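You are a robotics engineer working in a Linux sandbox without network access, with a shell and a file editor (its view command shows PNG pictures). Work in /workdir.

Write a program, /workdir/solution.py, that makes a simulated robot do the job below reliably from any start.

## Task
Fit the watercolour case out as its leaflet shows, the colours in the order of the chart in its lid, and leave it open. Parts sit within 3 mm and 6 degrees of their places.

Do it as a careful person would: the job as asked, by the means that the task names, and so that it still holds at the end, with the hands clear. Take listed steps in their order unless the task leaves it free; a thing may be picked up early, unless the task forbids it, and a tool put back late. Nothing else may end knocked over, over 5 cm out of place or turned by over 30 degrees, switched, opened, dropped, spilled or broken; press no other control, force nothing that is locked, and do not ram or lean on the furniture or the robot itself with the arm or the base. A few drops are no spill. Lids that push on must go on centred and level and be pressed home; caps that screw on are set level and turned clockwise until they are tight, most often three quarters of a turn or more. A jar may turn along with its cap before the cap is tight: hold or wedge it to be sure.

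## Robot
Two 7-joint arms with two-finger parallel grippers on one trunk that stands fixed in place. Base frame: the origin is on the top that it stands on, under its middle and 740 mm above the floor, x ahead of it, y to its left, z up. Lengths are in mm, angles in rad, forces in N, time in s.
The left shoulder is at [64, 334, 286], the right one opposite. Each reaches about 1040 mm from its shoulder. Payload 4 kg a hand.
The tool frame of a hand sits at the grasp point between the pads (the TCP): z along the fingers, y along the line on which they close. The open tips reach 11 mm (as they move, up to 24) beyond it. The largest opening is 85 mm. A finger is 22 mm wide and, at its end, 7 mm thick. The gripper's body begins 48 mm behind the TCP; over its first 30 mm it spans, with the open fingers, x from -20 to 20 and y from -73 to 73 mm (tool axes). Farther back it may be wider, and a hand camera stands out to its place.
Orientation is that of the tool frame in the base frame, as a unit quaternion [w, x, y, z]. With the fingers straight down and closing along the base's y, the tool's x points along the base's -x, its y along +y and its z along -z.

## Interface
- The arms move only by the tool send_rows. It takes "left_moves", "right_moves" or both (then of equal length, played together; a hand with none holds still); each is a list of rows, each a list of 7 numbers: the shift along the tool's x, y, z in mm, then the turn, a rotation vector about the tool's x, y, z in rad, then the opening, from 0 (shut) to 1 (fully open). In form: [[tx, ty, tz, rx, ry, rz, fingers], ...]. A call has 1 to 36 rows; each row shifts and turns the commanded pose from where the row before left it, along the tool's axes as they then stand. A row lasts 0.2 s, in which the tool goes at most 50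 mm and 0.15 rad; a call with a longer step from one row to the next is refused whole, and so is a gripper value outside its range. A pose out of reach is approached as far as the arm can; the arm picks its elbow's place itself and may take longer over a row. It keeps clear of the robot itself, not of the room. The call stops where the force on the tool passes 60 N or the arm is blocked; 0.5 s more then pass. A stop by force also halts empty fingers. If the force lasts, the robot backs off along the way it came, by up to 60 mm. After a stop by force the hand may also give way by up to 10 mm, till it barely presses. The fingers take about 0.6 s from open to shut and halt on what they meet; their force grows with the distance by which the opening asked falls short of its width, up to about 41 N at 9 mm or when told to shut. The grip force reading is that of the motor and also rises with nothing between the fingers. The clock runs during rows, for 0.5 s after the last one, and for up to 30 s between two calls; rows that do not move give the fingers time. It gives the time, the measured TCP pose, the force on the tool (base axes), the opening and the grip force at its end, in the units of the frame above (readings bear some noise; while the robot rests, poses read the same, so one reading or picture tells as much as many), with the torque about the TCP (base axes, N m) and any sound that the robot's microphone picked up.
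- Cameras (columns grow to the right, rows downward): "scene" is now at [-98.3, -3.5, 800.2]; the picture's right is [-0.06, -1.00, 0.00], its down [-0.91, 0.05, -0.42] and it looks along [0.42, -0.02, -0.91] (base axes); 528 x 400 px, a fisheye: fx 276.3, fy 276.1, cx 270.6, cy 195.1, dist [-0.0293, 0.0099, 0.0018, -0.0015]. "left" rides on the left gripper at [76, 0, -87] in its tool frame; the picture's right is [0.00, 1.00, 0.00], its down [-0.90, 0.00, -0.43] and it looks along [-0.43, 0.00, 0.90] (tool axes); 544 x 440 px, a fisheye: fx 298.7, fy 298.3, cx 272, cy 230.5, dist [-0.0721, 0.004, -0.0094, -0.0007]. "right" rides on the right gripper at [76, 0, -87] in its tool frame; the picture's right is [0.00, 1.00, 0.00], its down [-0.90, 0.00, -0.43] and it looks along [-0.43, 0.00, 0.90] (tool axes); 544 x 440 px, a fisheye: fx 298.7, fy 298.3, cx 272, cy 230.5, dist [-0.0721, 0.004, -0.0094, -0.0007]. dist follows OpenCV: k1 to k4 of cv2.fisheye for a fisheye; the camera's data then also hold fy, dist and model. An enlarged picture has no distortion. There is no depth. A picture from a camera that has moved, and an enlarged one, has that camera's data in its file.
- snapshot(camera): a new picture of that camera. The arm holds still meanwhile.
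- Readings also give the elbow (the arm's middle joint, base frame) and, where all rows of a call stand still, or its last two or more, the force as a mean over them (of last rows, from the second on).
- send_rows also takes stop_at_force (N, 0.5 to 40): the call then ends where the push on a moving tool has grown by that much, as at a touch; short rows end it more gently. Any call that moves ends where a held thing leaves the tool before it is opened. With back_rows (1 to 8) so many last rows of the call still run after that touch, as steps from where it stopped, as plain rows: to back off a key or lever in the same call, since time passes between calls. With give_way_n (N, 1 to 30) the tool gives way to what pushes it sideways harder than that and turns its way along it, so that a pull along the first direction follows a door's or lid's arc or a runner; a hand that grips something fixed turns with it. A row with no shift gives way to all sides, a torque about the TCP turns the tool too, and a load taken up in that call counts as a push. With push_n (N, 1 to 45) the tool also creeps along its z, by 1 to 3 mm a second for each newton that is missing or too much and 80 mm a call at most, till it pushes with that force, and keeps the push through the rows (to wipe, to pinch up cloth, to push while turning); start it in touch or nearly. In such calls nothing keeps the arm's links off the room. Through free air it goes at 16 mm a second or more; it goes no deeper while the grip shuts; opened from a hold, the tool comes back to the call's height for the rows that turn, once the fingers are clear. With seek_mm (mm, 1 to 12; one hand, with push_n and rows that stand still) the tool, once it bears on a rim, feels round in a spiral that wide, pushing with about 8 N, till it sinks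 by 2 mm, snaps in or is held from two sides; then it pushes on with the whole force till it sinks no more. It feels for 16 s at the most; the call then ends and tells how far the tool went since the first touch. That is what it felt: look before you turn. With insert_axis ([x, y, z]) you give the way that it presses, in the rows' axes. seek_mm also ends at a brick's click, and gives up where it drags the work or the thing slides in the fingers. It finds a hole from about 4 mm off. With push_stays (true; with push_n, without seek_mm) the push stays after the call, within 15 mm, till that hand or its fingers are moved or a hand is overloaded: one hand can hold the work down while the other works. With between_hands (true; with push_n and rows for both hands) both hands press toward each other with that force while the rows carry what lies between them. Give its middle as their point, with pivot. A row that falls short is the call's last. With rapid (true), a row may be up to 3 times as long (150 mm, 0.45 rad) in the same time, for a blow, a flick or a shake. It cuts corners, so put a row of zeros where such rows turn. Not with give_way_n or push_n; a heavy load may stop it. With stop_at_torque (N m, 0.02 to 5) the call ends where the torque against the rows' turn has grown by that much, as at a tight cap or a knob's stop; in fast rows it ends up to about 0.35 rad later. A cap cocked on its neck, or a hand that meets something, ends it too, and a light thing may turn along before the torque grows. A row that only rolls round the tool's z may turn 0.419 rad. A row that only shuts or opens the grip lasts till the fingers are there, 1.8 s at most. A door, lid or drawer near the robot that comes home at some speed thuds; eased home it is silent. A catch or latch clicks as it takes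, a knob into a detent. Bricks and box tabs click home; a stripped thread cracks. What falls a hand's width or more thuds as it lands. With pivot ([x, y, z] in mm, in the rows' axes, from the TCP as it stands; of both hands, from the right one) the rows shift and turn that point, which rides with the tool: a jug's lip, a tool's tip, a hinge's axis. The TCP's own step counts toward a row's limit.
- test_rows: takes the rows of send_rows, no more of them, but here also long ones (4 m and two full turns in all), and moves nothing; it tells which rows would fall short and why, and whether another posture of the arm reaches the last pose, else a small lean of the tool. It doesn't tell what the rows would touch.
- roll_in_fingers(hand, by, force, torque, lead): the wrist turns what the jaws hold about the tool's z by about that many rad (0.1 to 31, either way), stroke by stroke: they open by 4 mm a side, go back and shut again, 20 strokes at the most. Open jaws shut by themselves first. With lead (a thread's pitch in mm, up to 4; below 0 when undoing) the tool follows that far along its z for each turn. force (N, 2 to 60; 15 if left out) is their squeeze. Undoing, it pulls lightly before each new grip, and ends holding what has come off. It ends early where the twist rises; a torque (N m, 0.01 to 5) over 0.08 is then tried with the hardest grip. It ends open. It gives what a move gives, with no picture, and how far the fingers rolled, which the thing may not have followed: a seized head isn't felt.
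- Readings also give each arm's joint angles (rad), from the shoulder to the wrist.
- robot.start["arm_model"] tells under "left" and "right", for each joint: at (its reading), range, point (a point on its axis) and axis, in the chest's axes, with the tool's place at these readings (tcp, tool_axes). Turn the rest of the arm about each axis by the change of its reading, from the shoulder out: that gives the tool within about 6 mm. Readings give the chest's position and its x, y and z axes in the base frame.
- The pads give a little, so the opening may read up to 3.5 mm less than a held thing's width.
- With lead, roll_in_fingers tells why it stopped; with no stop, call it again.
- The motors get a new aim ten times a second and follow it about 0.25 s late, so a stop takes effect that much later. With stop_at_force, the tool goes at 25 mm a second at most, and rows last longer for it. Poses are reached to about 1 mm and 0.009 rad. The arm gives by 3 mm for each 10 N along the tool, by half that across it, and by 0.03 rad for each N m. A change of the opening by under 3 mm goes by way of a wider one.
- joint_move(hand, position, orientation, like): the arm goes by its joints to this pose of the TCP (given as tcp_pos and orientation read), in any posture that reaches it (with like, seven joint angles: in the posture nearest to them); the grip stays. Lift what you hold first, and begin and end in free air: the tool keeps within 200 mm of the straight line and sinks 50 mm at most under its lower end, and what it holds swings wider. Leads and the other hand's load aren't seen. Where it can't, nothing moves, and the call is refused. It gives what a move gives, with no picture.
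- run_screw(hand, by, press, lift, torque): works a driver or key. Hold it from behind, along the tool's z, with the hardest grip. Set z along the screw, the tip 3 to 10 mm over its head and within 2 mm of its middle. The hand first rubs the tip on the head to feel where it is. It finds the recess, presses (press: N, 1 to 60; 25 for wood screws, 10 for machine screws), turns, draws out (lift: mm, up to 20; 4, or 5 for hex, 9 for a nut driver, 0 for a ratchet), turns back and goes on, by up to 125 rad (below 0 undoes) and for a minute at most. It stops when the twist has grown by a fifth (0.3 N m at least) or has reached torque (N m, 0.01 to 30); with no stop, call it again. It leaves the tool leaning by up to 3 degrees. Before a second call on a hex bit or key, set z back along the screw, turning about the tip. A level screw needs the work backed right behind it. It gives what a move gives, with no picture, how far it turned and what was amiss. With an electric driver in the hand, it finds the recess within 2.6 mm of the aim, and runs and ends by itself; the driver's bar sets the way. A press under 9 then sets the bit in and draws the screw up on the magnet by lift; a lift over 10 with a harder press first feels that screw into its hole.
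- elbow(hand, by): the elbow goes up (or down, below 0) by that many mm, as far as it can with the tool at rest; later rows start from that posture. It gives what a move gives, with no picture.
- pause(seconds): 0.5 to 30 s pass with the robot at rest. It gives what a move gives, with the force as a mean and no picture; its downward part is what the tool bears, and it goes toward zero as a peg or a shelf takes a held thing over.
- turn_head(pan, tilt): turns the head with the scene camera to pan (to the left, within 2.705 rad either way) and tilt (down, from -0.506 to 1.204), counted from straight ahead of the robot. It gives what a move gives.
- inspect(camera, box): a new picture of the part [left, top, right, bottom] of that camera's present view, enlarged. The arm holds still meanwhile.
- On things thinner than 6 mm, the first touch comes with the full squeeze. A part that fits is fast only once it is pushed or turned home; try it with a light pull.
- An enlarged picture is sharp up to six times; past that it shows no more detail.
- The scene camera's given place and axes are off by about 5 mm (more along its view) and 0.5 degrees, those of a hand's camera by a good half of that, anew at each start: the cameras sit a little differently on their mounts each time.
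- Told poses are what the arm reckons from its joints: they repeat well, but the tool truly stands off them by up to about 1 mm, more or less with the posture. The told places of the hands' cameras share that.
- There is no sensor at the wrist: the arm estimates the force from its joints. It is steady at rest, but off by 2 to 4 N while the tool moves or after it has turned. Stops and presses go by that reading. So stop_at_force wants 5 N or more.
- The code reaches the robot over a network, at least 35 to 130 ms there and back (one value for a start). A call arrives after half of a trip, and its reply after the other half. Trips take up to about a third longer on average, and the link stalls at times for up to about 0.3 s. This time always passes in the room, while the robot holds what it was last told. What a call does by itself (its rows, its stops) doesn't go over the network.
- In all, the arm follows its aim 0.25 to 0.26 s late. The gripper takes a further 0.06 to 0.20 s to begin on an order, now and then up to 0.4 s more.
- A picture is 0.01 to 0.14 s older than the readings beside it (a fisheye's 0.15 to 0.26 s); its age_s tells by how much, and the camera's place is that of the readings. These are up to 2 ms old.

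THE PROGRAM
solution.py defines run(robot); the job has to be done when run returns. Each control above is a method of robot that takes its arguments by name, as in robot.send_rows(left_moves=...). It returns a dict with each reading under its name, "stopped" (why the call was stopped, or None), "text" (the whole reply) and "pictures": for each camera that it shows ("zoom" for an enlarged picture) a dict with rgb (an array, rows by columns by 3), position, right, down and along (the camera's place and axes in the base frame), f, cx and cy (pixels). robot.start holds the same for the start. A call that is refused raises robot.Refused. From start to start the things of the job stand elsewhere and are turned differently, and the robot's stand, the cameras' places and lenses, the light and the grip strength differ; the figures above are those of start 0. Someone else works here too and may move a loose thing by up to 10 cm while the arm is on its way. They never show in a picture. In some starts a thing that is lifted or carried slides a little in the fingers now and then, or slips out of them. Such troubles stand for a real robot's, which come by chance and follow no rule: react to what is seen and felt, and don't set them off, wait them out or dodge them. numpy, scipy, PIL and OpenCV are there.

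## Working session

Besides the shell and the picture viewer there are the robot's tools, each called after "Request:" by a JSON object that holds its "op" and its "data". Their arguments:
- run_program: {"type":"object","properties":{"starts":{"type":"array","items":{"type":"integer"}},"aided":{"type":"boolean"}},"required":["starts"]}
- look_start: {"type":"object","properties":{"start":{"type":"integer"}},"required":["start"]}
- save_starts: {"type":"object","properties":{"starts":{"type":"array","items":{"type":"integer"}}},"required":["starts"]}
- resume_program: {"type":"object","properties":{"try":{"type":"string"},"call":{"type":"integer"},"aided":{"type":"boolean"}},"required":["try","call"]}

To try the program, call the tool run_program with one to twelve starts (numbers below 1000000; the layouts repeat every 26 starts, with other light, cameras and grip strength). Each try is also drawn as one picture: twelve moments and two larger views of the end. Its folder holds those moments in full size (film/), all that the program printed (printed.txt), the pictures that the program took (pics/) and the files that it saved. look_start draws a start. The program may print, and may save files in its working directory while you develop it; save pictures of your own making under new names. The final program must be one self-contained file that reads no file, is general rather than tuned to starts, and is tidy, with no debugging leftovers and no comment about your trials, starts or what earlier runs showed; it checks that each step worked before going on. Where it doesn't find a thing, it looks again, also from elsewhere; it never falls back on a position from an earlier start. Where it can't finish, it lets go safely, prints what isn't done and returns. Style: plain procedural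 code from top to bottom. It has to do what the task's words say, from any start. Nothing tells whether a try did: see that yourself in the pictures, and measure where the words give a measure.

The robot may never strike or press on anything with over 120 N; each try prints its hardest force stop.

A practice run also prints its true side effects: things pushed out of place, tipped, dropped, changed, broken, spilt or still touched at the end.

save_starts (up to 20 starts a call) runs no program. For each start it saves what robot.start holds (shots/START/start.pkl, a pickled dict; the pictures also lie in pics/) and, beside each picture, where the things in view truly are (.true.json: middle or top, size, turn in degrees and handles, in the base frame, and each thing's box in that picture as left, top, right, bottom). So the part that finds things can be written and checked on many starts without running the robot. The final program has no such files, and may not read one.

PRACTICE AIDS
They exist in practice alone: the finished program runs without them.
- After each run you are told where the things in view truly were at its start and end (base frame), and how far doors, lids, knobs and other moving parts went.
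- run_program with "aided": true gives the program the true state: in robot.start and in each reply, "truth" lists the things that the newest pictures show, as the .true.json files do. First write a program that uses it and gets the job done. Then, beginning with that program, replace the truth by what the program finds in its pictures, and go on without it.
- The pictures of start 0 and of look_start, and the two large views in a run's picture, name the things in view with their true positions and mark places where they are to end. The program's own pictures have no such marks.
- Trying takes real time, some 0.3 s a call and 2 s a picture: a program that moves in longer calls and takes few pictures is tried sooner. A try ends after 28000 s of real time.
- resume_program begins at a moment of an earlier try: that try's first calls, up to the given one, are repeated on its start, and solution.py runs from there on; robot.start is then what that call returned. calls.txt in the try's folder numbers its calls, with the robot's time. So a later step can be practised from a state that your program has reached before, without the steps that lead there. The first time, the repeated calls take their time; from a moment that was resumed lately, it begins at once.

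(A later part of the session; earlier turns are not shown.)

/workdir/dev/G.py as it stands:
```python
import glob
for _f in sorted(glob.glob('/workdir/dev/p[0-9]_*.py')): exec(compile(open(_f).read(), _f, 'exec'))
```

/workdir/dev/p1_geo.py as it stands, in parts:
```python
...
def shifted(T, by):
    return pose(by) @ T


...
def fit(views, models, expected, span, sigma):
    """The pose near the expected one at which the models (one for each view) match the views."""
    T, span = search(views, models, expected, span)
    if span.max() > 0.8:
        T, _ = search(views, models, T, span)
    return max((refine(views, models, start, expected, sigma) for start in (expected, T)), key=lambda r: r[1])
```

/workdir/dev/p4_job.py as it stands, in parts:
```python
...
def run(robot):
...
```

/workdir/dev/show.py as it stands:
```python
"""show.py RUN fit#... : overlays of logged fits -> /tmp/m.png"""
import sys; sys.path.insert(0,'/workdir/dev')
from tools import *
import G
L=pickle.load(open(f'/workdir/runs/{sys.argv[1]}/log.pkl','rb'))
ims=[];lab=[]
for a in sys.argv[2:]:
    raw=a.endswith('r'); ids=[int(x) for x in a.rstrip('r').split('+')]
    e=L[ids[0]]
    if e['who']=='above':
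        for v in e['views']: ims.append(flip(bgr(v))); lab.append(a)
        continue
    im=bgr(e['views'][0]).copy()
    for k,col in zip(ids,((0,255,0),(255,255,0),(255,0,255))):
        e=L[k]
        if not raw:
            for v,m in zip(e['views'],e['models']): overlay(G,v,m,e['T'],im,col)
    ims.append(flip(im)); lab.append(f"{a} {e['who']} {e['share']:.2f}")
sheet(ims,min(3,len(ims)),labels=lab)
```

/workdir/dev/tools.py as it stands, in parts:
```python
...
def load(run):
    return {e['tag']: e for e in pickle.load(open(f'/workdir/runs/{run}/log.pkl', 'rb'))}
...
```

Request:
{"op": "run_program", "data": {"starts": [34,35,36,37,38,39,40,41,42,43,44,45]}}

```text
start 34: the program ran to its end; ended at 355 s after 302 calls; force stops 0; side effects: none; picture: runs/030_start34/film.png
truly, at the start (base frame, mm): pan rail middle [466.0, -425.0, 15.0], turned 90.0 degrees; pan rail middle [466.0, -235.0, 15.0], turned 90.0 degrees; watercolour block middle [391.0, -80.0, 17.0], turned 90.0 degrees; watercolour block middle [311.0, -500.0, 17.0], turned 96.0 degrees; watercolour block middle [311.0, -160.0, 17.0], turned 85.0 degrees; watercolour block middle [391.0, -580.0, 17.0], turned 88.0 degrees; watercolour block middle [311.0, -580.0, 17.0], turned 97.0 degrees; watercolour block middle [391.0, -160.0, 17.0], turned 86.0 degrees; watercolour block middle [391.0, -500.0, 17.0], turned 86.0 degrees; watercolour block middle [311.0, -80.0, 17.0], turned 97.0 degrees; mixing well middle [231.0, -160.0, 18.0], turned 90.0 degrees; brass dipper middle [231.0, -80.0, 22.0], turned 90.0 degrees; travel brush middle [236.0, -545.0, 23.0], turned 90.0 degrees; painting t-shirt middle [362.0, -774.0, 38.0], its own corners (two of the hem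, then the upper outer ends) [[370.0, -854.0, 6.0], [359.0, -782.0, 5.0], [460.0, -725.0, 5.0], [286.0, -829.0, 5.0]], the middle of its top edge [386.0, -686.0, 12.0], 20% lying open; basket middle [371.0, -778.0, 35.0], turned 0.0 degrees; paint box board middle [351.0, -330.0, 13.0], turned 90.0 degrees
truly, at the end (base frame, mm): pan rail middle [277.0, -359.0, 21.0], turned 90.0 degrees; pan rail middle [355.0, -360.0, 21.0], turned 90.0 degrees; watercolour block middle [276.0, -413.0, 27.0], turned 89.0 degrees; watercolour block middle [276.0, -378.0, 27.0], turned 90.0 degrees; watercolour block middle [276.0, -341.0, 27.0], turned 89.0 degrees; watercolour block middle [277.0, -305.0, 27.0], turned 90.0 degrees; watercolour block middle [354.0, -415.0, 27.0], turned 90.0 degrees; watercolour block middle [355.0, -378.0, 27.0], turned 90.0 degrees; watercolour block middle [356.0, -342.0, 27.0], turned 90.0 degrees; watercolour block middle [356.0, -307.0, 27.0], turned 90.0 degrees; mixing well middle [352.0, -250.0, 24.0], turned 90.0 degrees; brass dipper middle [280.0, -250.0, 28.0], turned 90.0 degrees; travel brush middle [315.0, -359.0, 32.0], turned 90.0 degrees; watercolour case lid middle [204.0, -329.0, 88.0], turned to 105.0 degrees (shut 0.0, open 105.0); watercolour case middle [316.0, -330.0, 22.0], turned 90.0 degrees; paint box board middle [351.0, -330.0, 13.0], turned 90.0 degrees
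truly, parts that move: watercolour case lid turns from 0 (shut) to 105 (open) degrees: 105 at the start, 105 to 105 on the way, 105 at the end
The case is fitted out and stands open.

start 35: the program ran to its end; ended at 442 s after 349 calls; force stops 0; side effects: none; picture: runs/030_start35/film.png
truly, at the start (base frame, mm): pan rail middle [466.0, -375.0, 15.0], turned 90.0 degrees; pan rail middle [466.0, -185.0, 15.0], turned 90.0 degrees; watercolour block middle [391.0, -30.0, 17.0], turned 90.0 degrees; watercolour block middle [311.0, -450.0, 17.0], turned 96.0 degrees; watercolour block middle [311.0, -110.0, 17.0], turned 85.0 degrees; watercolour block middle [391.0, -530.0, 17.0], turned 88.0 degrees; watercolour block middle [311.0, -530.0, 17.0], turned 97.0 degrees; watercolour block middle [391.0, -110.0, 17.0], turned 86.0 degrees; watercolour block middle [391.0, -450.0, 17.0], turned 86.0 degrees; watercolour block middle [311.0, -30.0, 17.0], turned 97.0 degrees; mixing well middle [231.0, -110.0, 18.0], turned 90.0 degrees; brass dipper middle [231.0, -30.0, 22.0], turned 90.0 degrees; travel brush middle [235.0, -495.0, 23.0], turned 90.0 degrees; painting t-shirt middle [362.0, -724.0, 38.0], its own corners (two of the hem, then the upper outer ends) [[370.0, -804.0, 6.0], [358.0, -732.0, 5.0], [460.0, -675.0, 5.0], [286.0, -779.0, 5.0]], the middle of its top edge [386.0, -637.0, 12.0], 20% lying open; basket middle [371.0, -728.0, 35.0], turned 0.0 degrees; empty paint tube middle [261.0, 148.0, 45.0], turned 90.0 degrees
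truly, at the end (base frame, mm): pan rail middle [279.0, -308.0, 21.0], turned 90.0 degrees; pan rail middle [355.0, -310.0, 21.0], turned 89.0 degrees; watercolour block middle [279.0, -361.0, 27.0], turned 89.0 degrees; watercolour block middle [279.0, -326.0, 27.0], turned 89.0 degrees; watercolour block middle [279.0, -290.0, 27.0], turned 90.0 degrees; watercolour block middle [279.0, -253.0, 27.0], turned 89.0 degrees; watercolour block middle [355.0, -364.0, 27.0], turned 89.0 degrees; watercolour block middle [355.0, -328.0, 27.0], turned 89.0 degrees; watercolour block middle [355.0, -292.0, 27.0], turned 89.0 degrees; watercolour block middle [356.0, -256.0, 27.0], turned 89.0 degrees; mixing well middle [353.0, -199.0, 24.0], turned 96.0 degrees; brass dipper middle [282.0, -199.0, 28.0], turned 89.0 degrees; travel brush middle [316.0, -309.0, 32.0], turned 89.0 degrees; watercolour case lid middle [206.0, -278.0, 88.0], turned to 105.0 degrees (shut 0.0, open 105.0); watercolour case middle [317.0, -280.0, 22.0], turned 89.0 degrees; paint box board middle [351.0, -280.0, 13.0], turned 90.0 degrees
truly, parts that move: watercolour case lid turns from 0 (shut) to 105 (open) degrees: 105 at the start, 105 to 105 on the way, 105 at the end
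pick failed rail by the hinge 36.5
pick failed rail by the hinge 57.5
The case is fitted out and stands open.

start 36: the program ran to its end; ended at 391 s after 324 calls; force stops 0; side effects: none; picture: runs/030_start36/film.png
truly, at the start (base frame, mm): pan rail middle [466.0, -425.0, 15.0], turned 90.0 degrees; pan rail middle [466.0, -235.0, 15.0], turned 90.0 degrees; watercolour block middle [391.0, -80.0, 17.0], turned 90.0 degrees; watercolour block middle [311.0, -500.0, 17.0], turned 96.0 degrees; watercolour block middle [311.0, -160.0, 17.0], turned 85.0 degrees; watercolour block middle [391.0, -580.0, 17.0], turned 88.0 degrees; watercolour block middle [311.0, -580.0, 17.0], turned 97.0 degrees; watercolour block middle [391.0, -160.0, 17.0], turned 86.0 degrees; watercolour block middle [391.0, -500.0, 17.0], turned 86.0 degrees; watercolour block middle [311.0, -80.0, 17.0], turned 97.0 degrees; mixing well middle [231.0, -160.0, 18.0], turned 90.0 degrees; brass dipper middle [231.0, -80.0, 22.0], turned 90.0 degrees; travel brush middle [235.0, -545.0, 23.0], turned 90.0 degrees; painting t-shirt middle [362.0, -774.0, 38.0], its own corners (two of the hem, then the upper outer ends) [[370.0, -854.0, 6.0], [358.0, -782.0, 5.0], [460.0, -725.0, 5.0], [286.0, -829.0, 5.0]], the middle of its top edge [386.0, -687.0, 12.0], 20% lying open; basket middle [371.0, -778.0, 35.0], turned 0.0 degrees; paint box board middle [351.0, -330.0, 13.0], turned 90.0 degrees
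truly, at the end (base frame, mm): pan rail middle [278.0, -358.0, 21.0], turned 90.0 degrees; pan rail middle [356.0, -359.0, 21.0], turned 90.0 degrees; watercolour block middle [278.0, -412.0, 27.0], turned 91.0 degrees; watercolour block middle [277.0, -377.0, 27.0], turned 90.0 degrees; watercolour block middle [277.0, -341.0, 27.0], turned 90.0 degrees; watercolour block middle [277.0, -304.0, 27.0], turned 90.0 degrees; watercolour block middle [356.0, -413.0, 27.0], turned 90.0 degrees; watercolour block middle [356.0, -377.0, 27.0], turned 90.0 degrees; watercolour block middle [356.0, -342.0, 27.0], turned 90.0 degrees; watercolour block middle [356.0, -306.0, 27.0], turned 90.0 degrees; mixing well middle [352.0, -249.0, 24.0], turned 90.0 degrees; brass dipper middle [280.0, -250.0, 28.0], turned 90.0 degrees; travel brush middle [317.0, -359.0, 32.0], turned 90.0 degrees; watercolour case lid middle [205.0, -330.0, 88.0], turned to 105.0 degrees (shut 0.0, open 105.0); watercolour case middle [317.0, -330.0, 22.0], turned 90.0 degrees; paint box board middle [351.0, -330.0, 13.0], turned 90.0 degrees
truly, parts that move: watercolour case lid turns from 0 (shut) to 105 (open) degrees: 105 at the start, 105 to 105 on the way, 105 at the end
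The case is fitted out and stands open.

start 37: the program ran to its end; ended at 380 s after 297 calls; force stops 0; side effects: none; picture: runs/030_start37/film.png
truly, at the start (base frame, mm): pan rail middle [466.0, -375.0, 15.0], turned 90.0 degrees; pan rail middle [466.0, -185.0, 15.0], turned 90.0 degrees; watercolour block middle [391.0, -30.0, 17.0], turned 90.0 degrees; watercolour block middle [311.0, -450.0, 17.0], turned 96.0 degrees; watercolour block middle [311.0, -110.0, 17.0], turned 85.0 degrees; watercolour block middle [391.0, -530.0, 17.0], turned 88.0 degrees; watercolour block middle [311.0, -530.0, 17.0], turned 97.0 degrees; watercolour block middle [391.0, -110.0, 17.0], turned 86.0 degrees; watercolour block middle [391.0, -450.0, 17.0], turned 86.0 degrees; watercolour block middle [311.0, -30.0, 17.0], turned 97.0 degrees; mixing well middle [231.0, -110.0, 18.0], turned 90.0 degrees; brass dipper middle [231.0, -30.0, 22.0], turned 90.0 degrees; travel brush middle [235.0, -495.0, 23.0], turned 90.0 degrees; watercolour case lid middle [204.0, -280.0, 89.0], turned to 105.0 degrees (shut 0.0, open 105.0); watercolour case middle [316.0, -280.0, 22.0], turned 90.0 degrees; paint box board middle [351.0, -280.0, 13.0], turned 90.0 degrees
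truly, at the end (base frame, mm): pan rail middle [356.0, -308.0, 21.0], turned 90.0 degrees; pan rail middle [278.0, -308.0, 21.0], turned 90.0 degrees; watercolour block middle [277.0, -362.0, 27.0], turned 89.0 degrees; watercolour block middle [277.0, -326.0, 27.0], turned 90.0 degrees; watercolour block middle [278.0, -290.0, 27.0], turned 89.0 degrees; watercolour block middle [278.0, -254.0, 27.0], turned 89.0 degrees; watercolour block middle [356.0, -362.0, 27.0], turned 90.0 degrees; watercolour block middle [356.0, -327.0, 27.0], turned 90.0 degrees; watercolour block middle [356.0, -290.0, 27.0], turned 90.0 degrees; watercolour block middle [356.0, -255.0, 27.0], turned 90.0 degrees; mixing well middle [352.0, -199.0, 24.0], turned 90.0 degrees; brass dipper middle [281.0, -199.0, 28.0], turned 89.0 degrees; travel brush middle [317.0, -309.0, 32.0], turned 90.0 degrees; watercolour case lid middle [205.0, -279.0, 88.0], turned to 105.0 degrees (shut 0.0, open 105.0); watercolour case middle [317.0, -279.0, 22.0], turned 90.0 degrees; paint box board middle [351.0, -280.0, 13.0], turned 90.0 degrees
truly, parts that move: watercolour case lid turns from 0 (shut) to 105 (open) degrees: 105 at the start, 105 to 105 on the way, 105 at the end
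pick failed front rail 54.2
The case is fitted out and stands open.

start 38: the program ran to its end; ended at 350 s after 293 calls; force stops 0; side effects: none; picture: runs/030_start38/film.png
truly, at the start (base frame, mm): pan rail middle [466.0, -375.0, 15.0], turned 90.0 degrees; pan rail middle [466.0, -185.0, 15.0], turned 90.0 degrees; watercolour block middle [391.0, -30.0, 17.0], turned 90.0 degrees; watercolour block middle [311.0, -450.0, 17.0], turned 96.0 degrees; watercolour block middle [311.0, -110.0, 17.0], turned 85.0 degrees; watercolour block middle [391.0, -530.0, 17.0], turned 88.0 degrees; watercolour block middle [311.0, -530.0, 17.0], turned 97.0 degrees; watercolour block middle [391.0, -110.0, 17.0], turned 86.0 degrees; watercolour block middle [391.0, -450.0, 17.0], turned 86.0 degrees; watercolour block middle [311.0, -30.0, 17.0], turned 97.0 degrees; mixing well middle [231.0, -110.0, 18.0], turned 90.0 degrees; brass dipper middle [231.0, -30.0, 22.0], turned 90.0 degrees; travel brush middle [235.0, -495.0, 23.0], turned 90.0 degrees; painting t-shirt middle [362.0, -724.0, 38.0], its own corners (two of the hem, then the upper outer ends) [[370.0, -804.0, 6.0], [358.0, -732.0, 5.0], [460.0, -675.0, 5.0], [286.0, -779.0, 5.0]], the middle of its top edge [386.0, -637.0, 12.0], 20% lying open; basket middle [371.0, -728.0, 35.0], turned 0.0 degrees; empty paint tube middle [261.0, 148.0, 45.0], turned 90.0 degrees
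truly, at the end (base frame, mm): pan rail middle [355.0, -309.0, 21.0], turned 89.0 degrees; pan rail middle [277.0, -308.0, 21.0], turned 89.0 degrees; watercolour block middle [276.0, -362.0, 27.0], turned 89.0 degrees; watercolour block middle [277.0, -326.0, 27.0], turned 90.0 degrees; watercolour block middle [277.0, -290.0, 27.0], turned 89.0 degrees; watercolour block middle [277.0, -253.0, 27.0], turned 89.0 degrees; watercolour block middle [355.0, -363.0, 27.0], turned 90.0 degrees; watercolour block middle [355.0, -326.0, 27.0], turned 89.0 degrees; watercolour block middle [356.0, -291.0, 27.0], turned 90.0 degrees; watercolour block middle [355.0, -255.0, 27.0], turned 90.0 degrees; mixing well middle [352.0, -199.0, 24.0], turned 90.0 degrees; brass dipper middle [281.0, -199.0, 28.0], turned 90.0 degrees; travel brush middle [316.0, -309.0, 32.0], turned 89.0 degrees; watercolour case lid middle [205.0, -279.0, 88.0], turned to 105.0 degrees (shut 0.0, open 105.0); watercolour case middle [316.0, -280.0, 22.0], turned 89.0 degrees; paint box board middle [351.0, -280.0, 13.0], turned 90.0 degrees
truly, parts that move: watercolour case lid turns from 0 (shut) to 105 (open) degrees: 105 at the start, 105 to 105 on the way, 105 at the end
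The case is fitted out and stands open.

start 39: the program ran to its end; ended at 368 s after 317 calls; force stops 0; side effects: none; picture: runs/030_start39/film.png
truly, at the start (base frame, mm): pan rail middle [466.0, -375.0, 15.0], turned 90.0 degrees; pan rail middle [466.0, -185.0, 15.0], turned 90.0 degrees; watercolour block middle [391.0, -30.0, 17.0], turned 90.0 degrees; watercolour block middle [311.0, -450.0, 17.0], turned 96.0 degrees; watercolour block middle [311.0, -110.0, 17.0], turned 85.0 degrees; watercolour block middle [391.0, -530.0, 17.0], turned 88.0 degrees; watercolour block middle [311.0, -530.0, 17.0], turned 97.0 degrees; watercolour block middle [391.0, -110.0, 17.0], turned 86.0 degrees; watercolour block middle [391.0, -450.0, 17.0], turned 86.0 degrees; watercolour block middle [311.0, -30.0, 17.0], turned 97.0 degrees; mixing well middle [231.0, -110.0, 18.0], turned 90.0 degrees; brass dipper middle [231.0, -30.0, 22.0], turned 90.0 degrees; travel brush middle [235.0, -495.0, 23.0], turned 90.0 degrees; watercolour case lid middle [204.0, -280.0, 89.0], turned to 105.0 degrees (shut 0.0, open 105.0); watercolour case middle [316.0, -280.0, 22.0], turned 90.0 degrees; paint box board middle [351.0, -280.0, 13.0], turned 90.0 degrees
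truly, at the end (base frame, mm): pan rail middle [277.0, -308.0, 21.0], turned 89.0 degrees; pan rail middle [355.0, -310.0, 21.0], turned 89.0 degrees; watercolour block middle [276.0, -362.0, 27.0], turned 89.0 degrees; watercolour block middle [276.0, -326.0, 27.0], turned 90.0 degrees; watercolour block middle [276.0, -290.0, 27.0], turned 89.0 degrees; watercolour block middle [277.0, -254.0, 27.0], turned 89.0 degrees; watercolour block middle [355.0, -364.0, 27.0], turned 89.0 degrees; watercolour block middle [355.0, -328.0, 27.0], turned 89.0 degrees; watercolour block middle [356.0, -292.0, 27.0], turned 89.0 degrees; watercolour block middle [355.0, -256.0, 27.0], turned 90.0 degrees; mixing well middle [352.0, -200.0, 24.0], turned 90.0 degrees; brass dipper middle [280.0, -199.0, 28.0], turned 89.0 degrees; travel brush middle [315.0, -310.0, 32.0], turned 89.0 degrees; watercolour case lid middle [204.0, -279.0, 88.0], turned to 105.0 degrees (shut 0.0, open 105.0); watercolour case middle [316.0, -280.0, 22.0], turned 89.0 degrees; paint box board middle [351.0, -280.0, 13.0], turned 90.0 degrees
truly, parts that move: watercolour case lid turns from 0 (shut) to 105 (open) degrees: 105 at the start, 105 to 105 on the way, 105 at the end
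The case is fitted out and stands open.

start 40: the program ran to its end; ended at 366 s after 301 calls; force stops 0; side effects: none; picture: runs/030_start40/film.png
truly, at the start (base frame, mm): pan rail middle [466.0, -375.0, 15.0], turned 90.0 degrees; pan rail middle [466.0, -185.0, 15.0], turned 90.0 degrees; watercolour block middle [391.0, -30.0, 17.0], turned 90.0 degrees; watercolour block middle [311.0, -450.0, 17.0], turned 96.0 degrees; watercolour block middle [311.0, -110.0, 17.0], turned 85.0 degrees; watercolour block middle [391.0, -530.0, 17.0], turned 88.0 degrees; watercolour block middle [311.0, -530.0, 17.0], turned 97.0 degrees; watercolour block middle [391.0, -110.0, 17.0], turned 86.0 degrees; watercolour block middle [391.0, -450.0, 17.0], turned 86.0 degrees; watercolour block middle [311.0, -30.0, 17.0], turned 97.0 degrees; mixing well middle [231.0, -110.0, 18.0], turned 90.0 degrees; brass dipper middle [231.0, -30.0, 22.0], turned 90.0 degrees; travel brush middle [235.0, -495.0, 23.0], turned 90.0 degrees; painting t-shirt middle [362.0, -724.0, 38.0], its own corners (two of the hem, then the upper outer ends) [[370.0, -804.0, 6.0], [358.0, -732.0, 5.0], [460.0, -675.0, 5.0], [286.0, -779.0, 5.0]], the middle of its top edge [386.0, -637.0, 12.0], 20% lying open; basket middle [371.0, -728.0, 35.0], turned 0.0 degrees; paint box board middle [351.0, -280.0, 13.0], turned 90.0 degrees
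truly, at the end (base frame, mm): pan rail middle [355.0, -310.0, 21.0], turned 90.0 degrees; pan rail middle [279.0, -309.0, 21.0], turned 90.0 degrees; watercolour block middle [279.0, -363.0, 27.0], turned 90.0 degrees; watercolour block middle [279.0, -327.0, 27.0], turned 89.0 degrees; watercolour block middle [280.0, -291.0, 27.0], turned 90.0 degrees; watercolour block middle [280.0, -255.0, 27.0], turned 89.0 degrees; watercolour block middle [355.0, -364.0, 27.0], turned 90.0 degrees; watercolour block middle [356.0, -327.0, 27.0], turned 89.0 degrees; watercolour block middle [356.0, -291.0, 27.0], turned 90.0 degrees; watercolour block middle [356.0, -255.0, 27.0], turned 90.0 degrees; mixing well middle [353.0, -200.0, 24.0], turned 90.0 degrees; brass dipper middle [281.0, -200.0, 28.0], turned 90.0 degrees; travel brush middle [317.0, -310.0, 32.0], turned 90.0 degrees; watercolour case lid middle [206.0, -280.0, 88.0], turned to 105.0 degrees (shut 0.0, open 105.0); watercolour case middle [317.0, -281.0, 22.0], turned 90.0 degrees; paint box board middle [351.0, -280.0, 13.0], turned 90.0 degrees
truly, parts that move: watercolour case lid turns from 0 (shut) to 105 (open) degrees: 105 at the start, 105 to 105 on the way, 105 at the end
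The case is fitted out and stands open.

start 41: the program ran to its end; ended at 388 s after 309 calls; force stops 0; side effects: none; picture: runs/030_start41/film.png
truly, at the start (base frame, mm): pan rail middle [466.0, -425.0, 15.0], turned 90.0 degrees; pan rail middle [466.0, -235.0, 15.0], turned 90.0 degrees; watercolour block middle [391.0, -80.0, 17.0], turned 90.0 degrees; watercolour block middle [311.0, -500.0, 17.0], turned 96.0 degrees; watercolour block middle [311.0, -160.0, 17.0], turned 85.0 degrees; watercolour block middle [391.0, -580.0, 17.0], turned 88.0 degrees; watercolour block middle [311.0, -580.0, 17.0], turned 97.0 degrees; watercolour block middle [391.0, -160.0, 17.0], turned 86.0 degrees; watercolour block middle [391.0, -500.0, 17.0], turned 86.0 degrees; watercolour block middle [311.0, -80.0, 17.0], turned 97.0 degrees; mixing well middle [231.0, -160.0, 18.0], turned 90.0 degrees; brass dipper middle [231.0, -80.0, 22.0], turned 90.0 degrees; travel brush middle [235.0, -545.0, 23.0], turned 90.0 degrees; paint box board middle [351.0, -330.0, 13.0], turned 90.0 degrees; watercolour case middle [316.0, -330.0, 22.0], turned 90.0 degrees; painting t-shirt middle [362.0, -774.0, 38.0], its own corners (two of the hem, then the upper outer ends) [[370.0, -854.0, 6.0], [358.0, -782.0, 5.0], [460.0, -725.0, 5.0], [286.0, -829.0, 5.0]], the middle of its top edge [386.0, -687.0, 12.0], 20% lying open
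truly, at the end (base frame, mm): pan rail middle [355.0, -357.0, 21.0], turned 89.0 degrees; pan rail middle [278.0, -357.0, 21.0], turned 90.0 degrees; watercolour block middle [278.0, -410.0, 27.0], turned 89.0 degrees; watercolour block middle [279.0, -375.0, 27.0], turned 90.0 degrees; watercolour block middle [278.0, -338.0, 27.0], turned 90.0 degrees; watercolour block middle [278.0, -302.0, 27.0], turned 90.0 degrees; watercolour block middle [355.0, -411.0, 27.0], turned 89.0 degrees; watercolour block middle [355.0, -375.0, 27.0], turned 90.0 degrees; watercolour block middle [356.0, -339.0, 27.0], turned 90.0 degrees; watercolour block middle [356.0, -303.0, 27.0], turned 90.0 degrees; mixing well middle [353.0, -248.0, 24.0], turned 92.0 degrees; brass dipper middle [282.0, -248.0, 28.0], turned 90.0 degrees; travel brush middle [317.0, -357.0, 32.0], turned 90.0 degrees; watercolour case lid middle [206.0, -327.0, 88.0], turned to 105.0 degrees (shut 0.0, open 105.0); watercolour case middle [317.0, -328.0, 22.0], turned 90.0 degrees; paint box board middle [351.0, -330.0, 13.0], turned 90.0 degrees
truly, parts that move: watercolour case lid turns from 0 (shut) to 105 (open) degrees: 105 at the start, 105 to 105 on the way, 105 at the end
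pick failed well 301.6
The case is fitted out and stands open.

start 42: the program ran to its end; ended at 339 s after 284 calls; force stops 0; side effects: none; picture: runs/030_start42/film.png
truly, at the start (base frame, mm): pan rail middle [466.0, -425.0, 15.0], turned 90.0 degrees; pan rail middle [466.0, -235.0, 15.0], turned 90.0 degrees; watercolour block middle [391.0, -80.0, 17.0], turned 90.0 degrees; watercolour block middle [311.0, -500.0, 17.0], turned 96.0 degrees; watercolour block middle [311.0, -160.0, 17.0], turned 85.0 degrees; watercolour block middle [391.0, -580.0, 17.0], turned 88.0 degrees; watercolour block middle [311.0, -580.0, 17.0], turned 97.0 degrees; watercolour block middle [391.0, -160.0, 17.0], turned 86.0 degrees; watercolour block middle [391.0, -500.0, 17.0], turned 86.0 degrees; watercolour block middle [311.0, -80.0, 17.0], turned 97.0 degrees; mixing well middle [231.0, -160.0, 18.0], turned 90.0 degrees; brass dipper middle [231.0, -80.0, 22.0], turned 90.0 degrees; travel brush middle [235.0, -545.0, 23.0], turned 90.0 degrees; painting t-shirt middle [362.0, -774.0, 38.0], its own corners (two of the hem, then the upper outer ends) [[370.0, -854.0, 6.0], [358.0, -782.0, 5.0], [460.0, -725.0, 5.0], [286.0, -829.0, 5.0]], the middle of its top edge [386.0, -687.0, 12.0], 20% lying open; empty paint tube middle [261.0, 98.0, 45.0], turned 90.0 degrees; basket middle [371.0, -778.0, 35.0], turned 0.0 degrees
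truly, at the end (base frame, mm): pan rail middle [279.0, -358.0, 21.0], turned 90.0 degrees; pan rail middle [356.0, -359.0, 21.0], turned 90.0 degrees; watercolour block middle [279.0, -411.0, 27.0], turned 90.0 degrees; watercolour block middle [279.0, -376.0, 27.0], turned 90.0 degrees; watercolour block middle [279.0, -340.0, 27.0], turned 89.0 degrees; watercolour block middle [280.0, -304.0, 27.0], turned 90.0 degrees; watercolour block middle [356.0, -412.0, 27.0], turned 89.0 degrees; watercolour block middle [356.0, -377.0, 27.0], turned 90.0 degrees; watercolour block middle [357.0, -340.0, 27.0], turned 90.0 degrees; watercolour block middle [356.0, -304.0, 27.0], turned 89.0 degrees; mixing well middle [353.0, -249.0, 24.0], turned 89.0 degrees; brass dipper middle [281.0, -249.0, 28.0], turned 90.0 degrees; travel brush middle [317.0, -359.0, 32.0], turned 90.0 degrees; watercolour case lid middle [206.0, -329.0, 88.0], turned to 105.0 degrees (shut 0.0, open 105.0); watercolour case middle [317.0, -330.0, 22.0], turned 90.0 degrees; paint box board middle [351.0, -330.0, 13.0], turned 90.0 degrees
truly, parts that move: watercolour case lid turns from 0 (shut) to 105 (open) degrees: 105 at the start, 105 to 105 on the way, 105 at the end
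The case is fitted out and stands open.

start 43: the program ran to its end; ended at 359 s after 312 calls; force stops 0; side effects: none; picture: runs/030_start43/film.png
truly, at the start (base frame, mm): pan rail middle [466.0, -425.0, 15.0], turned 90.0 degrees; pan rail middle [466.0, -235.0, 15.0], turned 90.0 degrees; watercolour block middle [391.0, -80.0, 17.0], turned 90.0 degrees; watercolour block middle [311.0, -500.0, 17.0], turned 96.0 degrees; watercolour block middle [311.0, -160.0, 17.0], turned 85.0 degrees; watercolour block middle [391.0, -580.0, 17.0], turned 88.0 degrees; watercolour block middle [311.0, -580.0, 17.0], turned 97.0 degrees; watercolour block middle [391.0, -160.0, 17.0], turned 86.0 degrees; watercolour block middle [391.0, -500.0, 17.0], turned 86.0 degrees; watercolour block middle [311.0, -80.0, 17.0], turned 97.0 degrees; mixing well middle [231.0, -160.0, 18.0], turned 90.0 degrees; brass dipper middle [231.0, -80.0, 22.0], turned 90.0 degrees; travel brush middle [236.0, -545.0, 23.0], turned 90.0 degrees; painting t-shirt middle [362.0, -774.0, 38.0], its own corners (two of the hem, then the upper outer ends) [[370.0, -854.0, 6.0], [359.0, -782.0, 5.0], [460.0, -725.0, 5.0], [286.0, -829.0, 5.0]], the middle of its top edge [386.0, -686.0, 12.0], 20% lying open; basket middle [371.0, -778.0, 35.0], turned 0.0 degrees; paint box board middle [351.0, -330.0, 13.0], turned 90.0 degrees
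truly, at the end (base frame, mm): pan rail middle [277.0, -359.0, 21.0], turned 90.0 degrees; pan rail middle [355.0, -360.0, 21.0], turned 90.0 degrees; watercolour block middle [276.0, -413.0, 27.0], turned 89.0 degrees; watercolour block middle [277.0, -377.0, 27.0], turned 90.0 degrees; watercolour block middle [277.0, -341.0, 27.0], turned 90.0 degrees; watercolour block middle [277.0, -306.0, 27.0], turned 90.0 degrees; watercolour block middle [355.0, -414.0, 27.0], turned 90.0 degrees; watercolour block middle [355.0, -378.0, 27.0], turned 90.0 degrees; watercolour block middle [356.0, -343.0, 27.0], turned 90.0 degrees; watercolour block middle [355.0, -306.0, 27.0], turned 90.0 degrees; mixing well middle [351.0, -251.0, 24.0], turned 90.0 degrees; brass dipper middle [280.0, -251.0, 28.0], turned 90.0 degrees; travel brush middle [316.0, -360.0, 32.0], turned 89.0 degrees; watercolour case lid middle [204.0, -330.0, 88.0], turned to 105.0 degrees (shut 0.0, open 105.0); watercolour case middle [316.0, -331.0, 22.0], turned 90.0 degrees; paint box board middle [351.0, -330.0, 13.0], turned 90.0 degrees
truly, parts that move: watercolour case lid turns from 0 (shut) to 105 (open) degrees: 105 at the start, 105 to 105 on the way, 105 at the end
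The case is fitted out and stands open.

start 44: the program ran to its end; ended at 379 s after 303 calls; force stops 0; side effects: none; picture: runs/030_start44/film.png
truly, at the start (base frame, mm): pan rail middle [466.0, -425.0, 15.0], turned 90.0 degrees; pan rail middle [466.0, -235.0, 15.0], turned 90.0 degrees; watercolour block middle [391.0, -80.0, 17.0], turned 90.0 degrees; watercolour block middle [311.0, -500.0, 17.0], turned 96.0 degrees; watercolour block middle [311.0, -160.0, 17.0], turned 85.0 degrees; watercolour block middle [391.0, -580.0, 17.0], turned 88.0 degrees; watercolour block middle [311.0, -580.0, 17.0], turned 97.0 degrees; watercolour block middle [391.0, -160.0, 17.0], turned 86.0 degrees; watercolour block middle [391.0, -500.0, 17.0], turned 86.0 degrees; watercolour block middle [311.0, -80.0, 17.0], turned 97.0 degrees; mixing well middle [231.0, -160.0, 18.0], turned 90.0 degrees; brass dipper middle [231.0, -80.0, 22.0], turned 90.0 degrees; travel brush middle [236.0, -545.0, 23.0], turned 90.0 degrees; painting t-shirt middle [362.0, -774.0, 38.0], its own corners (two of the hem, then the upper outer ends) [[370.0, -854.0, 6.0], [359.0, -782.0, 5.0], [460.0, -725.0, 5.0], [286.0, -829.0, 5.0]], the middle of its top edge [386.0, -686.0, 12.0], 20% lying open; basket middle [371.0, -778.0, 35.0], turned 0.0 degrees; paint box board middle [351.0, -330.0, 13.0], turned 90.0 degrees
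truly, at the end (base frame, mm): pan rail middle [357.0, -361.0, 21.0], turned 89.0 degrees; pan rail middle [279.0, -359.0, 21.0], turned 89.0 degrees; watercolour block middle [278.0, -412.0, 27.0], turned 89.0 degrees; watercolour block middle [278.0, -376.0, 27.0], turned 89.0 degrees; watercolour block middle [279.0, -341.0, 27.0], turned 89.0 degrees; watercolour block middle [279.0, -304.0, 27.0], turned 89.0 degrees; watercolour block middle [356.0, -415.0, 27.0], turned 89.0 degrees; watercolour block middle [357.0, -379.0, 27.0], turned 89.0 degrees; watercolour block middle [357.0, -343.0, 27.0], turned 89.0 degrees; watercolour block middle [357.0, -307.0, 27.0], turned 89.0 degrees; mixing well middle [355.0, -251.0, 24.0], turned 89.0 degrees; brass dipper middle [283.0, -250.0, 28.0], turned 89.0 degrees; travel brush middle [318.0, -360.0, 32.0], turned 89.0 degrees; watercolour case lid middle [206.0, -329.0, 88.0], turned to 105.0 degrees (shut 0.0, open 105.0); watercolour case middle [318.0, -331.0, 22.0], turned 89.0 degrees; paint box board middle [351.0, -330.0, 13.0], turned 90.0 degrees
truly, parts that move: watercolour case lid turns from 0 (shut) to 105 (open) degrees: 105 at the start, 105 to 105 on the way, 105 at the end
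The case is fitted out and stands open.

start 45: the program ran to its end; ended at 347 s after 296 calls; force stops 0; side effects: none; picture: runs/030_start45/film.png
truly, at the start (base frame, mm): pan rail middle [466.0, -375.0, 15.0], turned 90.0 degrees; pan rail middle [466.0, -185.0, 15.0], turned 90.0 degrees; watercolour block middle [391.0, -30.0, 17.0], turned 90.0 degrees; watercolour block middle [311.0, -450.0, 17.0], turned 96.0 degrees; watercolour block middle [311.0, -110.0, 17.0], turned 85.0 degrees; watercolour block middle [391.0, -530.0, 17.0], turned 88.0 degrees; watercolour block middle [311.0, -530.0, 17.0], turned 97.0 degrees; watercolour block middle [391.0, -110.0, 17.0], turned 86.0 degrees; watercolour block middle [391.0, -450.0, 17.0], turned 86.0 degrees; watercolour block middle [311.0, -30.0, 17.0], turned 97.0 degrees; mixing well middle [231.0, -110.0, 18.0], turned 90.0 degrees; brass dipper middle [231.0, -30.0, 22.0], turned 90.0 degrees; travel brush middle [236.0, -495.0, 23.0], turned 90.0 degrees; empty paint tube middle [261.0, 148.0, 45.0], turned 90.0 degrees; painting t-shirt middle [362.0, -724.0, 38.0], its own corners (two of the hem, then the upper outer ends) [[370.0, -804.0, 6.0], [359.0, -732.0, 5.0], [460.0, -675.0, 5.0], [286.0, -779.0, 5.0]], the middle of its top edge [386.0, -636.0, 12.0], 20% lying open; basket middle [371.0, -728.0, 35.0], turned 0.0 degrees
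truly, at the end (base frame, mm): pan rail middle [355.0, -309.0, 21.0], turned 89.0 degrees; pan rail middle [278.0, -309.0, 21.0], turned 89.0 degrees; watercolour block middle [277.0, -363.0, 27.0], turned 89.0 degrees; watercolour block middle [277.0, -327.0, 27.0], turned 90.0 degrees; watercolour block middle [277.0, -290.0, 27.0], turned 89.0 degrees; watercolour block middle [278.0, -255.0, 27.0], turned 89.0 degrees; watercolour block middle [355.0, -363.0, 27.0], turned 89.0 degrees; watercolour block middle [355.0, -327.0, 27.0], turned 89.0 degrees; watercolour block middle [355.0, -291.0, 27.0], turned 90.0 degrees; watercolour block middle [356.0, -255.0, 27.0], turned 89.0 degrees; mixing well middle [352.0, -201.0, 24.0], turned 90.0 degrees; brass dipper middle [281.0, -200.0, 28.0], turned 90.0 degrees; travel brush middle [316.0, -309.0, 32.0], turned 89.0 degrees; watercolour case lid middle [205.0, -279.0, 88.0], turned to 105.0 degrees (shut 0.0, open 105.0); watercolour case middle [317.0, -280.0, 22.0], turned 89.0 degrees; paint box board middle [351.0, -280.0, 13.0], turned 90.0 degrees
truly, parts that move: watercolour case lid turns from 0 (shut) to 105 (open) degrees: 105 at the start, 105 to 105 on the way, 105 at the end
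The case is fitted out and stands open.
```

```bash
cd /workdir/dev; python3 stats.py 030 | cut -c1-150 | grep -v -E "^examine|HELD.*HELD.*HELD"; for s in 35 37 41; do echo == $s; grep -E "SURVEY|  part |sight_part share 0.[0-6]" ../runs/030_start$s/trace.txt | grep -B1 -A3 -E "part None" | cut -c1-130; done; grep -m1 SURVEY ../runs/030_start35/trace.txt | cut -c1-130
```

```text
030_start34 HELD colour 3 of the chart #39 [ 0.63  0.05  1.14 -0.02 -0.19  0.02]; HELD colour 5 of the chart #55 [ 1.15 -0.57  1.65 -0.13 -0.37  0.  ]
030_start35 survey; survey; HELD brush #117 [ 0.14  0.31 -1.79 -0.   -2.6   0.19]
030_start36 
030_start37 survey; HELD brush #108 [-0.08  0.04 -1.24  0.   -2.16 -0.24]
030_start38 HELD brush #99 [-0.3   0.08 -1.22 -0.   -1.49 -0.12]
030_start39 
030_start40 HELD brush #99 [ 0.13  0.3  -1.09  0.   -1.19  0.12]
030_start41 survey; HELD brush #108 [ 0.7  -0.11 -1.43  0.   -2.16  0.05]
030_start42 HELD brush #99 [ 0.07 -0.08 -1.25  0.   -1.94  0.15]
030_start43 HELD brush #99 [ 0.45  0.11 -1.02  0.   -1.95 -0.06]
030_start44 
030_start45 HELD brush #99 [ 0.84  0.   -2.03 -0.   -3.3  -0.07]
calibrate_camera-       n= 12 share min 0.85 (030_start39#0) med 0.92 mean [ 0.29 -0.09  1.8  -0.05 -0.04  0.08] max [4.74 3.52 4.77 0.28 0.19 0.19]
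case_in         -       n= 16 share min 0.80 (030_start41#94) med 0.91 mean [-0.12 -0.06 -0.51  0.05 -0.06  0.09] max [1.11 1.39 0.95 0.18 0.32 0.36]
over_block      brush   n= 96 share min 0.89 (030_start44#123) med 0.99 mean [ 0.41 -0.16  0.89 -0.15 -0.16  0.02] max [1.78 1.25 1.37 0.47 0.91 0.75]
over_brush      brush   n= 12 share min 0.75 (030_start35#150) med 0.81 mean [ 0.04  0.61  1.19 -0.04 -0.69 -0.02] max [0.81 1.03 1.74 0.07 0.8  0.4 ]
over_dipper     brush   n= 12 share min 0.79 (030_start34#128) med 0.86 mean [ 0.09 -0.12  0.45  0.1   0.5   0.  ] max [0.6  0.49 0.84 0.21 0.98 0.  ]
over_well       brush   n= 12 share min 0.84 (030_start34#130) med 0.91 mean [ 0.3  -0.    0.33 -0.23  0.27  0.  ] max [0.77 0.64 0.58 0.31 0.66 0.  ]
read_chart      -       n= 12 share min 0.99 (030_start34#3) med 0.99 mean [ 0.51 -0.3  -0.13 -0.05 -0.09 -0.02] max [1.55 1.39 0.92 0.19 0.47 0.17]
sight_held      brush   n= 12 share min 0.84 (030_start34#99) med 0.92 mean [ 0.26 -0.01 -1.15  0.   -1.83 -0.  ] max [0.84 0.46 2.03 0.   3.3  0.37]
sight_held      colour  n=192 share min 0.71 (030_start34#79) med 0.89 mean [-0.08 -0.05 -0.16 -0.04  0.31  0.  ] max [1.15 0.89 1.65 0.16 1.28 0.72]
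sight_held      dipper  n= 24 share min 0.75 (030_start41#89) med 0.86 mean [-0.01  0.04 -0.    0.01  0.4   0.  ] max [0.54 0.53 0.53 0.39 0.99 0.  ]
sight_held      rail    n= 48 share min 0.65 (030_start34#17) med 0.85 mean [ 0.05 -0.07 -0.06 -0.03 -0.    0.03] max [0.94 0.83 0.85 0.22 0.55 0.21]
sight_held      well    n= 24 share min 0.78 (030_start34#95) med 0.87 mean [ 0.03  0.06 -0.01 -0.01  0.36  0.  ] max [0.57 0.45 0.79 0.21 0.67 0.  ]
sight_part      brush   n= 12 share min 0.90 (030_start34#98) med 0.93 mean [-0.19 -1.24 -0.18  0.    0.02  0.45] max [2.04 3.1  0.77 0.   0.06 0.63]
sight_part      colour  n= 96 share min 0.90 (030_start34#22) med 0.94 mean [ 0.24 -0.26  0.14 -0.   -0.05  1.8 ] max [3.44 3.42 1.01 0.02 0.15 6.37]
sight_part      dipper  n= 12 share min 0.89 (030_start34#86) med 0.91 mean [-1.21  0.07  0.09 -0.01  0.22  0.  ] max [4.08 1.36 0.6  0.06 0.41 0.  ]
sight_part      rail    n= 27 share min 0.11 (030_start37#16) med 0.87 mean [ 1.32  0.14  0.05 -0.06 -0.07 -0.14] max [7.47 1.94 1.35 0.15 0.22 1.89]
sight_part      well    n= 13 share min 0.04 (030_start41#92) med 0.86 mean [ 0.51 -1.29  0.12 -0.02  0.03  0.  ] max [2.76 7.07 0.58 0.05 0.09 0.  ]
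sight_place     brush   n=252 share min 0.54 (030_start34#100) med 0.78 mean [-0.01 -0.01  0.01 -0.02  0.01  0.01] max [1.56 1.26 0.08 0.38 0.3  0.67]
sight_place     colour  n=384 share min 0.55 (030_start43#84) med 0.76 mean [ 0.02  0.02  0.01 -0.01 -0.04  0.01] max [1.14 1.12 0.09 0.34 0.29 0.7 ]
sight_place     dipper  n= 24 share min 0.74 (030_start39#88) med 0.80 mean [ 0.06  0.05  0.   -0.01 -0.05 -0.06] max [0.86 0.67 0.   0.18 0.14 0.32]
sight_place     rail    n= 48 share min 0.67 (030_start41#20) med 0.94 mean [ 0.13  0.08  0.04 -0.04 -0.   -0.1 ] max [2.62 1.95 0.72 0.15 0.6  0.41]
sight_place     well    n= 24 share min 0.57 (030_start41#105) med 0.85 mean [-0.04 -0.16  0.    0.02  0.06  0.01] max [0.6  0.91 0.   0.18 0.25 0.33]
sits_in_place   brush   n= 12 share min 0.75 (030_start41#111) med 0.82 mean [ 0.08  0.59  1.01 -0.03 -0.71  0.03] max [0.99 0.95 1.44 0.07 0.89 0.36]
sits_in_place   colour  n= 96 share min 0.94 (030_start41#29) med 0.99 mean [ 0.42 -0.57  0.9  -0.13 -0.23  0.09] max [0.93 1.14 1.47 0.5  1.07 0.9 ]
sits_in_place   dipper  n= 12 share min 0.75 (030_start34#91) med 0.85 mean [ 0.14 -0.1   0.38  0.08  0.5   0.  ] max [0.64 0.48 0.65 0.24 1.01 0.  ]
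sits_in_place   rail    n= 24 share min 0.82 (030_start34#21) med 0.85 mean [ 0.26 -0.08  0.22 -0.08 -0.1   0.13] max [0.71 0.96 0.45 0.27 0.45 0.36]
sits_in_place   well    n= 12 share min 0.81 (030_start34#97) med 0.89 mean [ 0.3  -0.11  0.31 -0.18  0.27  0.  ] max [0.76 0.84 0.66 0.31 0.66 0.  ]
== 35
   fit#19 sight_part share 0.47 d [ 1.04 -0.56  0.27 -0.09 -0.02  0.37]
  part None
SURVEY 1 [ 316.64 -279.65   21.71    0.07    0.  ] [[470, -467, 21], [469, -184, 20], [391, -30, 24], [312, -449, 24], [311, -110,
  part [ 469.56 -467.06   20.18    1.24    0.14]
  part [ 467.92 -183.84   20.28    0.67    0.14]
== 37
   fit#16 sight_part share 0.11 d [ 7.47 -0.43 -0.08  0.01 -0.   -1.68]
  part None
SURVEY 0 [ 318.73 -277.47   21.49   -0.16    0.  ] [[427, -332, 20], [390, -30, 24], [312, -448, 24], [310, -109, 24], [392, -529,
  part [ 426.48 -331.79   19.84    0.19    0.12]
  part [390.65 -29.89  23.78  90.11   0.05]
== 41
   fit#92 sight_part share 0.04 d [ 2.76 -7.07  0.11 -0.    0.   -0.  ]
  part None
SURVEY 0 [ 316.88 -328.2    21.77   -0.3     0.  ] [[321, -147, 27], [234, -544, 23]]
  part [ 320.96 -146.66   27.03   90.01    0.06]
  part [ 235.4  -545.28   22.89   90.15    0.01]
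SURVEY 0 [ 316.58 -279.9    21.71    0.13    0.  ] [[466, -185, 20], [464, -375, 20], [390, -30, 24], [312, -450, 24], [312, -111,
```

```bash
cd /workdir/dev; sed -n '/^rail by the hinge grip/,$p' ../runs/030_start35/trace.txt | head -24 | cut -c1-140; python3 show.py 030_start35 10 19; python3 -c "
import cv2; i=cv2.imread('/tmp/m.png'); cv2.imwrite('/tmp/m.png',cv2.resize(i,None,fx=.8,fy=.8))"
```

```text
rail by the hinge grip yaw 0 lean 0.07 off 0.0
   fit#10 sight_part share 0.88 d [-0.07  0.45  0.05  0.01 -0.1  -0.08]
  part [ 466.36 -184.55   20.23    0.06    0.1 ]
   settle [ 0.33  0.1  -0.5 ] 0.0011 F [-0.3 -1.9 -0.4]
   move lower t 33.9 stopped None guard tcp [ 467.3 -184.7   26.3] F [1.2 0.3 0.7] w 85.3 []
   lowered to 26.6 short by -0.3
   move pick t 34.9 stopped None  tcp [ 467.4 -184.7   26.6] F [0.9 0.1 1.2] w 81.2 []
   fit#12 case_in share 0.91 d [-1.11  0.58 -0.38  0.03 -0.14  0.06]
   fit#13 examine share 0.76 d [-1.03  0.73  6.03  0.01  0.13  0.51]
   fit#14 examine share 0.76 d [-2.11 -1.06  0.03  0.    0.21  0.49]
   fit#15 examine share 0.64 d [-5.14 -2.8  -5.07 -0.17 -7.64  0.34]
   fit#16 examine share 0.63 d [ -6.3   -4.64 -10.85  -0.27  -7.42   0.32]
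   fit#17 examine share 0.48 d [ -7.56  -5.71 -11.74  -1.38   4.7   -0.33]
   fit#18 examine share 0.21 d [-11.06  -9.34  -6.4   11.39   8.19   0.72]
SURVEY 0 [ 316.54 -280.04   21.71    0.06    0.  ] [[466, -375, 20], [466, -182, 20], [392, -31, 24], [312, -451, 24], [312, -111, 24], [392
rail by the hinge grip yaw 0 lean 0.07 off 0.0
   fit#19 sight_part share 0.47 d [ 1.04 -0.56  0.27 -0.09 -0.02  0.37]
  part None
   fit#21 case_in share 0.93 d [ 0.58 -1.39 -0.48  0.03 -0.1   0.07]
   fit#22 examine share 0.79 d [ 0.25  1.24  6.53 -0.01 -0.02 -0.66]
   fit#23 examine share 0.79 d [ 0.06 -0.99  0.54 -0.01 -0.02 -0.66]
   fit#24 examine share 0.65 d [ 1.66 -3.19 -5.05  0.01  7.98 -0.7 ]
   fit#25 examine share 0.65 d [  1.57  -5.43 -10.71  -0.24   7.62  -0.61]
   fit#26 examine share 0.54 d [  3.53  -7.52 -10.51  -0.15   1.22  -0.62]
```

View /tmp/m.png

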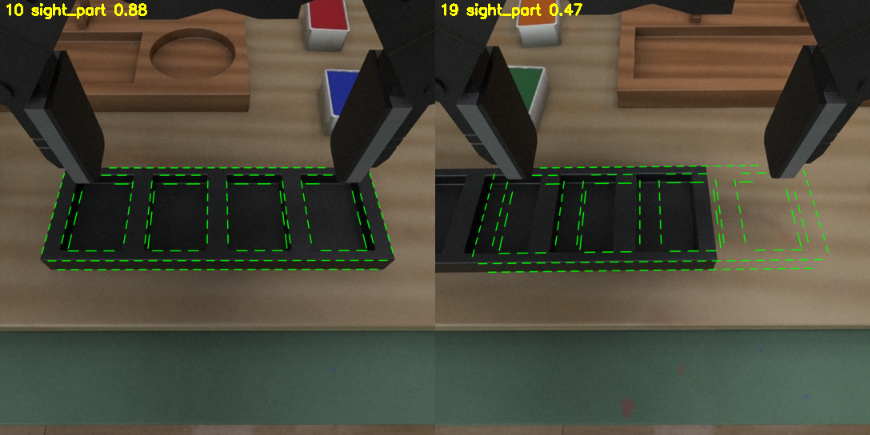

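```bash
cd /workdir/dev; cat > t_neg.py <<'EOF'
from tools import *
import G,glob,warnings; warnings.simplefilter('ignore')
from multiprocessing import Pool
np.set_printoptions(suppress=True,precision=2,linewidth=200)
def one(run):
    rng=np.random.default_rng(int(run[-2:])); L=pickle.load(open(run+'/log.pkl','rb')); out=[]
    for k,e in enumerate(L):
        if e['who']=='sight_place' and e['span'][0]==5:
            a=rng.choice([0,np.pi/2,np.pi,-np.pi/2,rng.uniform(0,6.3)]); d=rng.uniform(10,50)*np.array([np.cos(a),np.sin(a),0])
            _,s=G.fit(e['views'],e['models'],G.shifted(e['expected'],d),e['span'],e['sigma'])
            out.append((e['share'],s,len(e['views']),d[0],d[1],k,int(run[-2:])))
    return out
with Pool(2) as P: R=np.array(sum(P.map(one,sorted(glob.glob('/workdir/runs/030_*'))),[]))
print('true',np.percentile(R[:,0],[0,1,5,25,50])); print('false',np.percentile(R[:,1],[50,75,90,95,99,100]))
print(R[np.argsort(-R[:,1])[:8]]); print(R[np.argsort(R[:,0])[:8]])
EOF
python3 t_neg.py; python3 show.py 030_start34 100; cp /tmp/m.png /tmp/a.png;  python3 show.py 030_start43 84; python3 -c "
import cv2,numpy as np; cv2.imwrite('/tmp/m.png',np.hstack([cv2.imread('/tmp/a.png'),cv2.imread('/tmp/m.png')]))"
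```

```text
true [0.54 0.57 0.63 0.71 0.77]
false [0.39 0.53 0.65 0.72 0.87 0.95]
[[  0.65   0.95   3.    29.85   0.   106.    38.  ]
 [  0.72   0.94   3.   -32.79   0.   124.    37.  ]
 [  0.89   0.92   3.    45.3    0.   103.    40.  ]
 [  0.76   0.89   3.   -28.56   0.   118.    38.  ]
 [  0.78   0.87   3.     0.   -28.56 112.    36.  ]
 [  0.82   0.86   3.     0.   -49.6  112.    39.  ]
 [  0.88   0.86   3.     0.   -30.04 129.    42.  ]
 [  0.79   0.85   3.    22.16   0.   103.    42.  ]]
[[  0.54   0.39   3.     0.   -36.75 100.    34.  ]
 [  0.56   0.5    3.     0.    36.16 106.    39.  ]
 [  0.56   0.78   3.    47.66   0.   106.    34.  ]
 [  0.56   0.57   3.     0.   -23.34 115.    37.  ]
 [  0.57   0.09   3.   -36.89  11.21 138.    41.  ]
 [  0.57   0.37   3.    25.73   0.   105.    41.  ]
 [  0.57   0.16   3.    33.6    0.   127.    41.  ]
 [  0.59   0.08   3.   -20.38 -25.94 118.    39.  ]]
```

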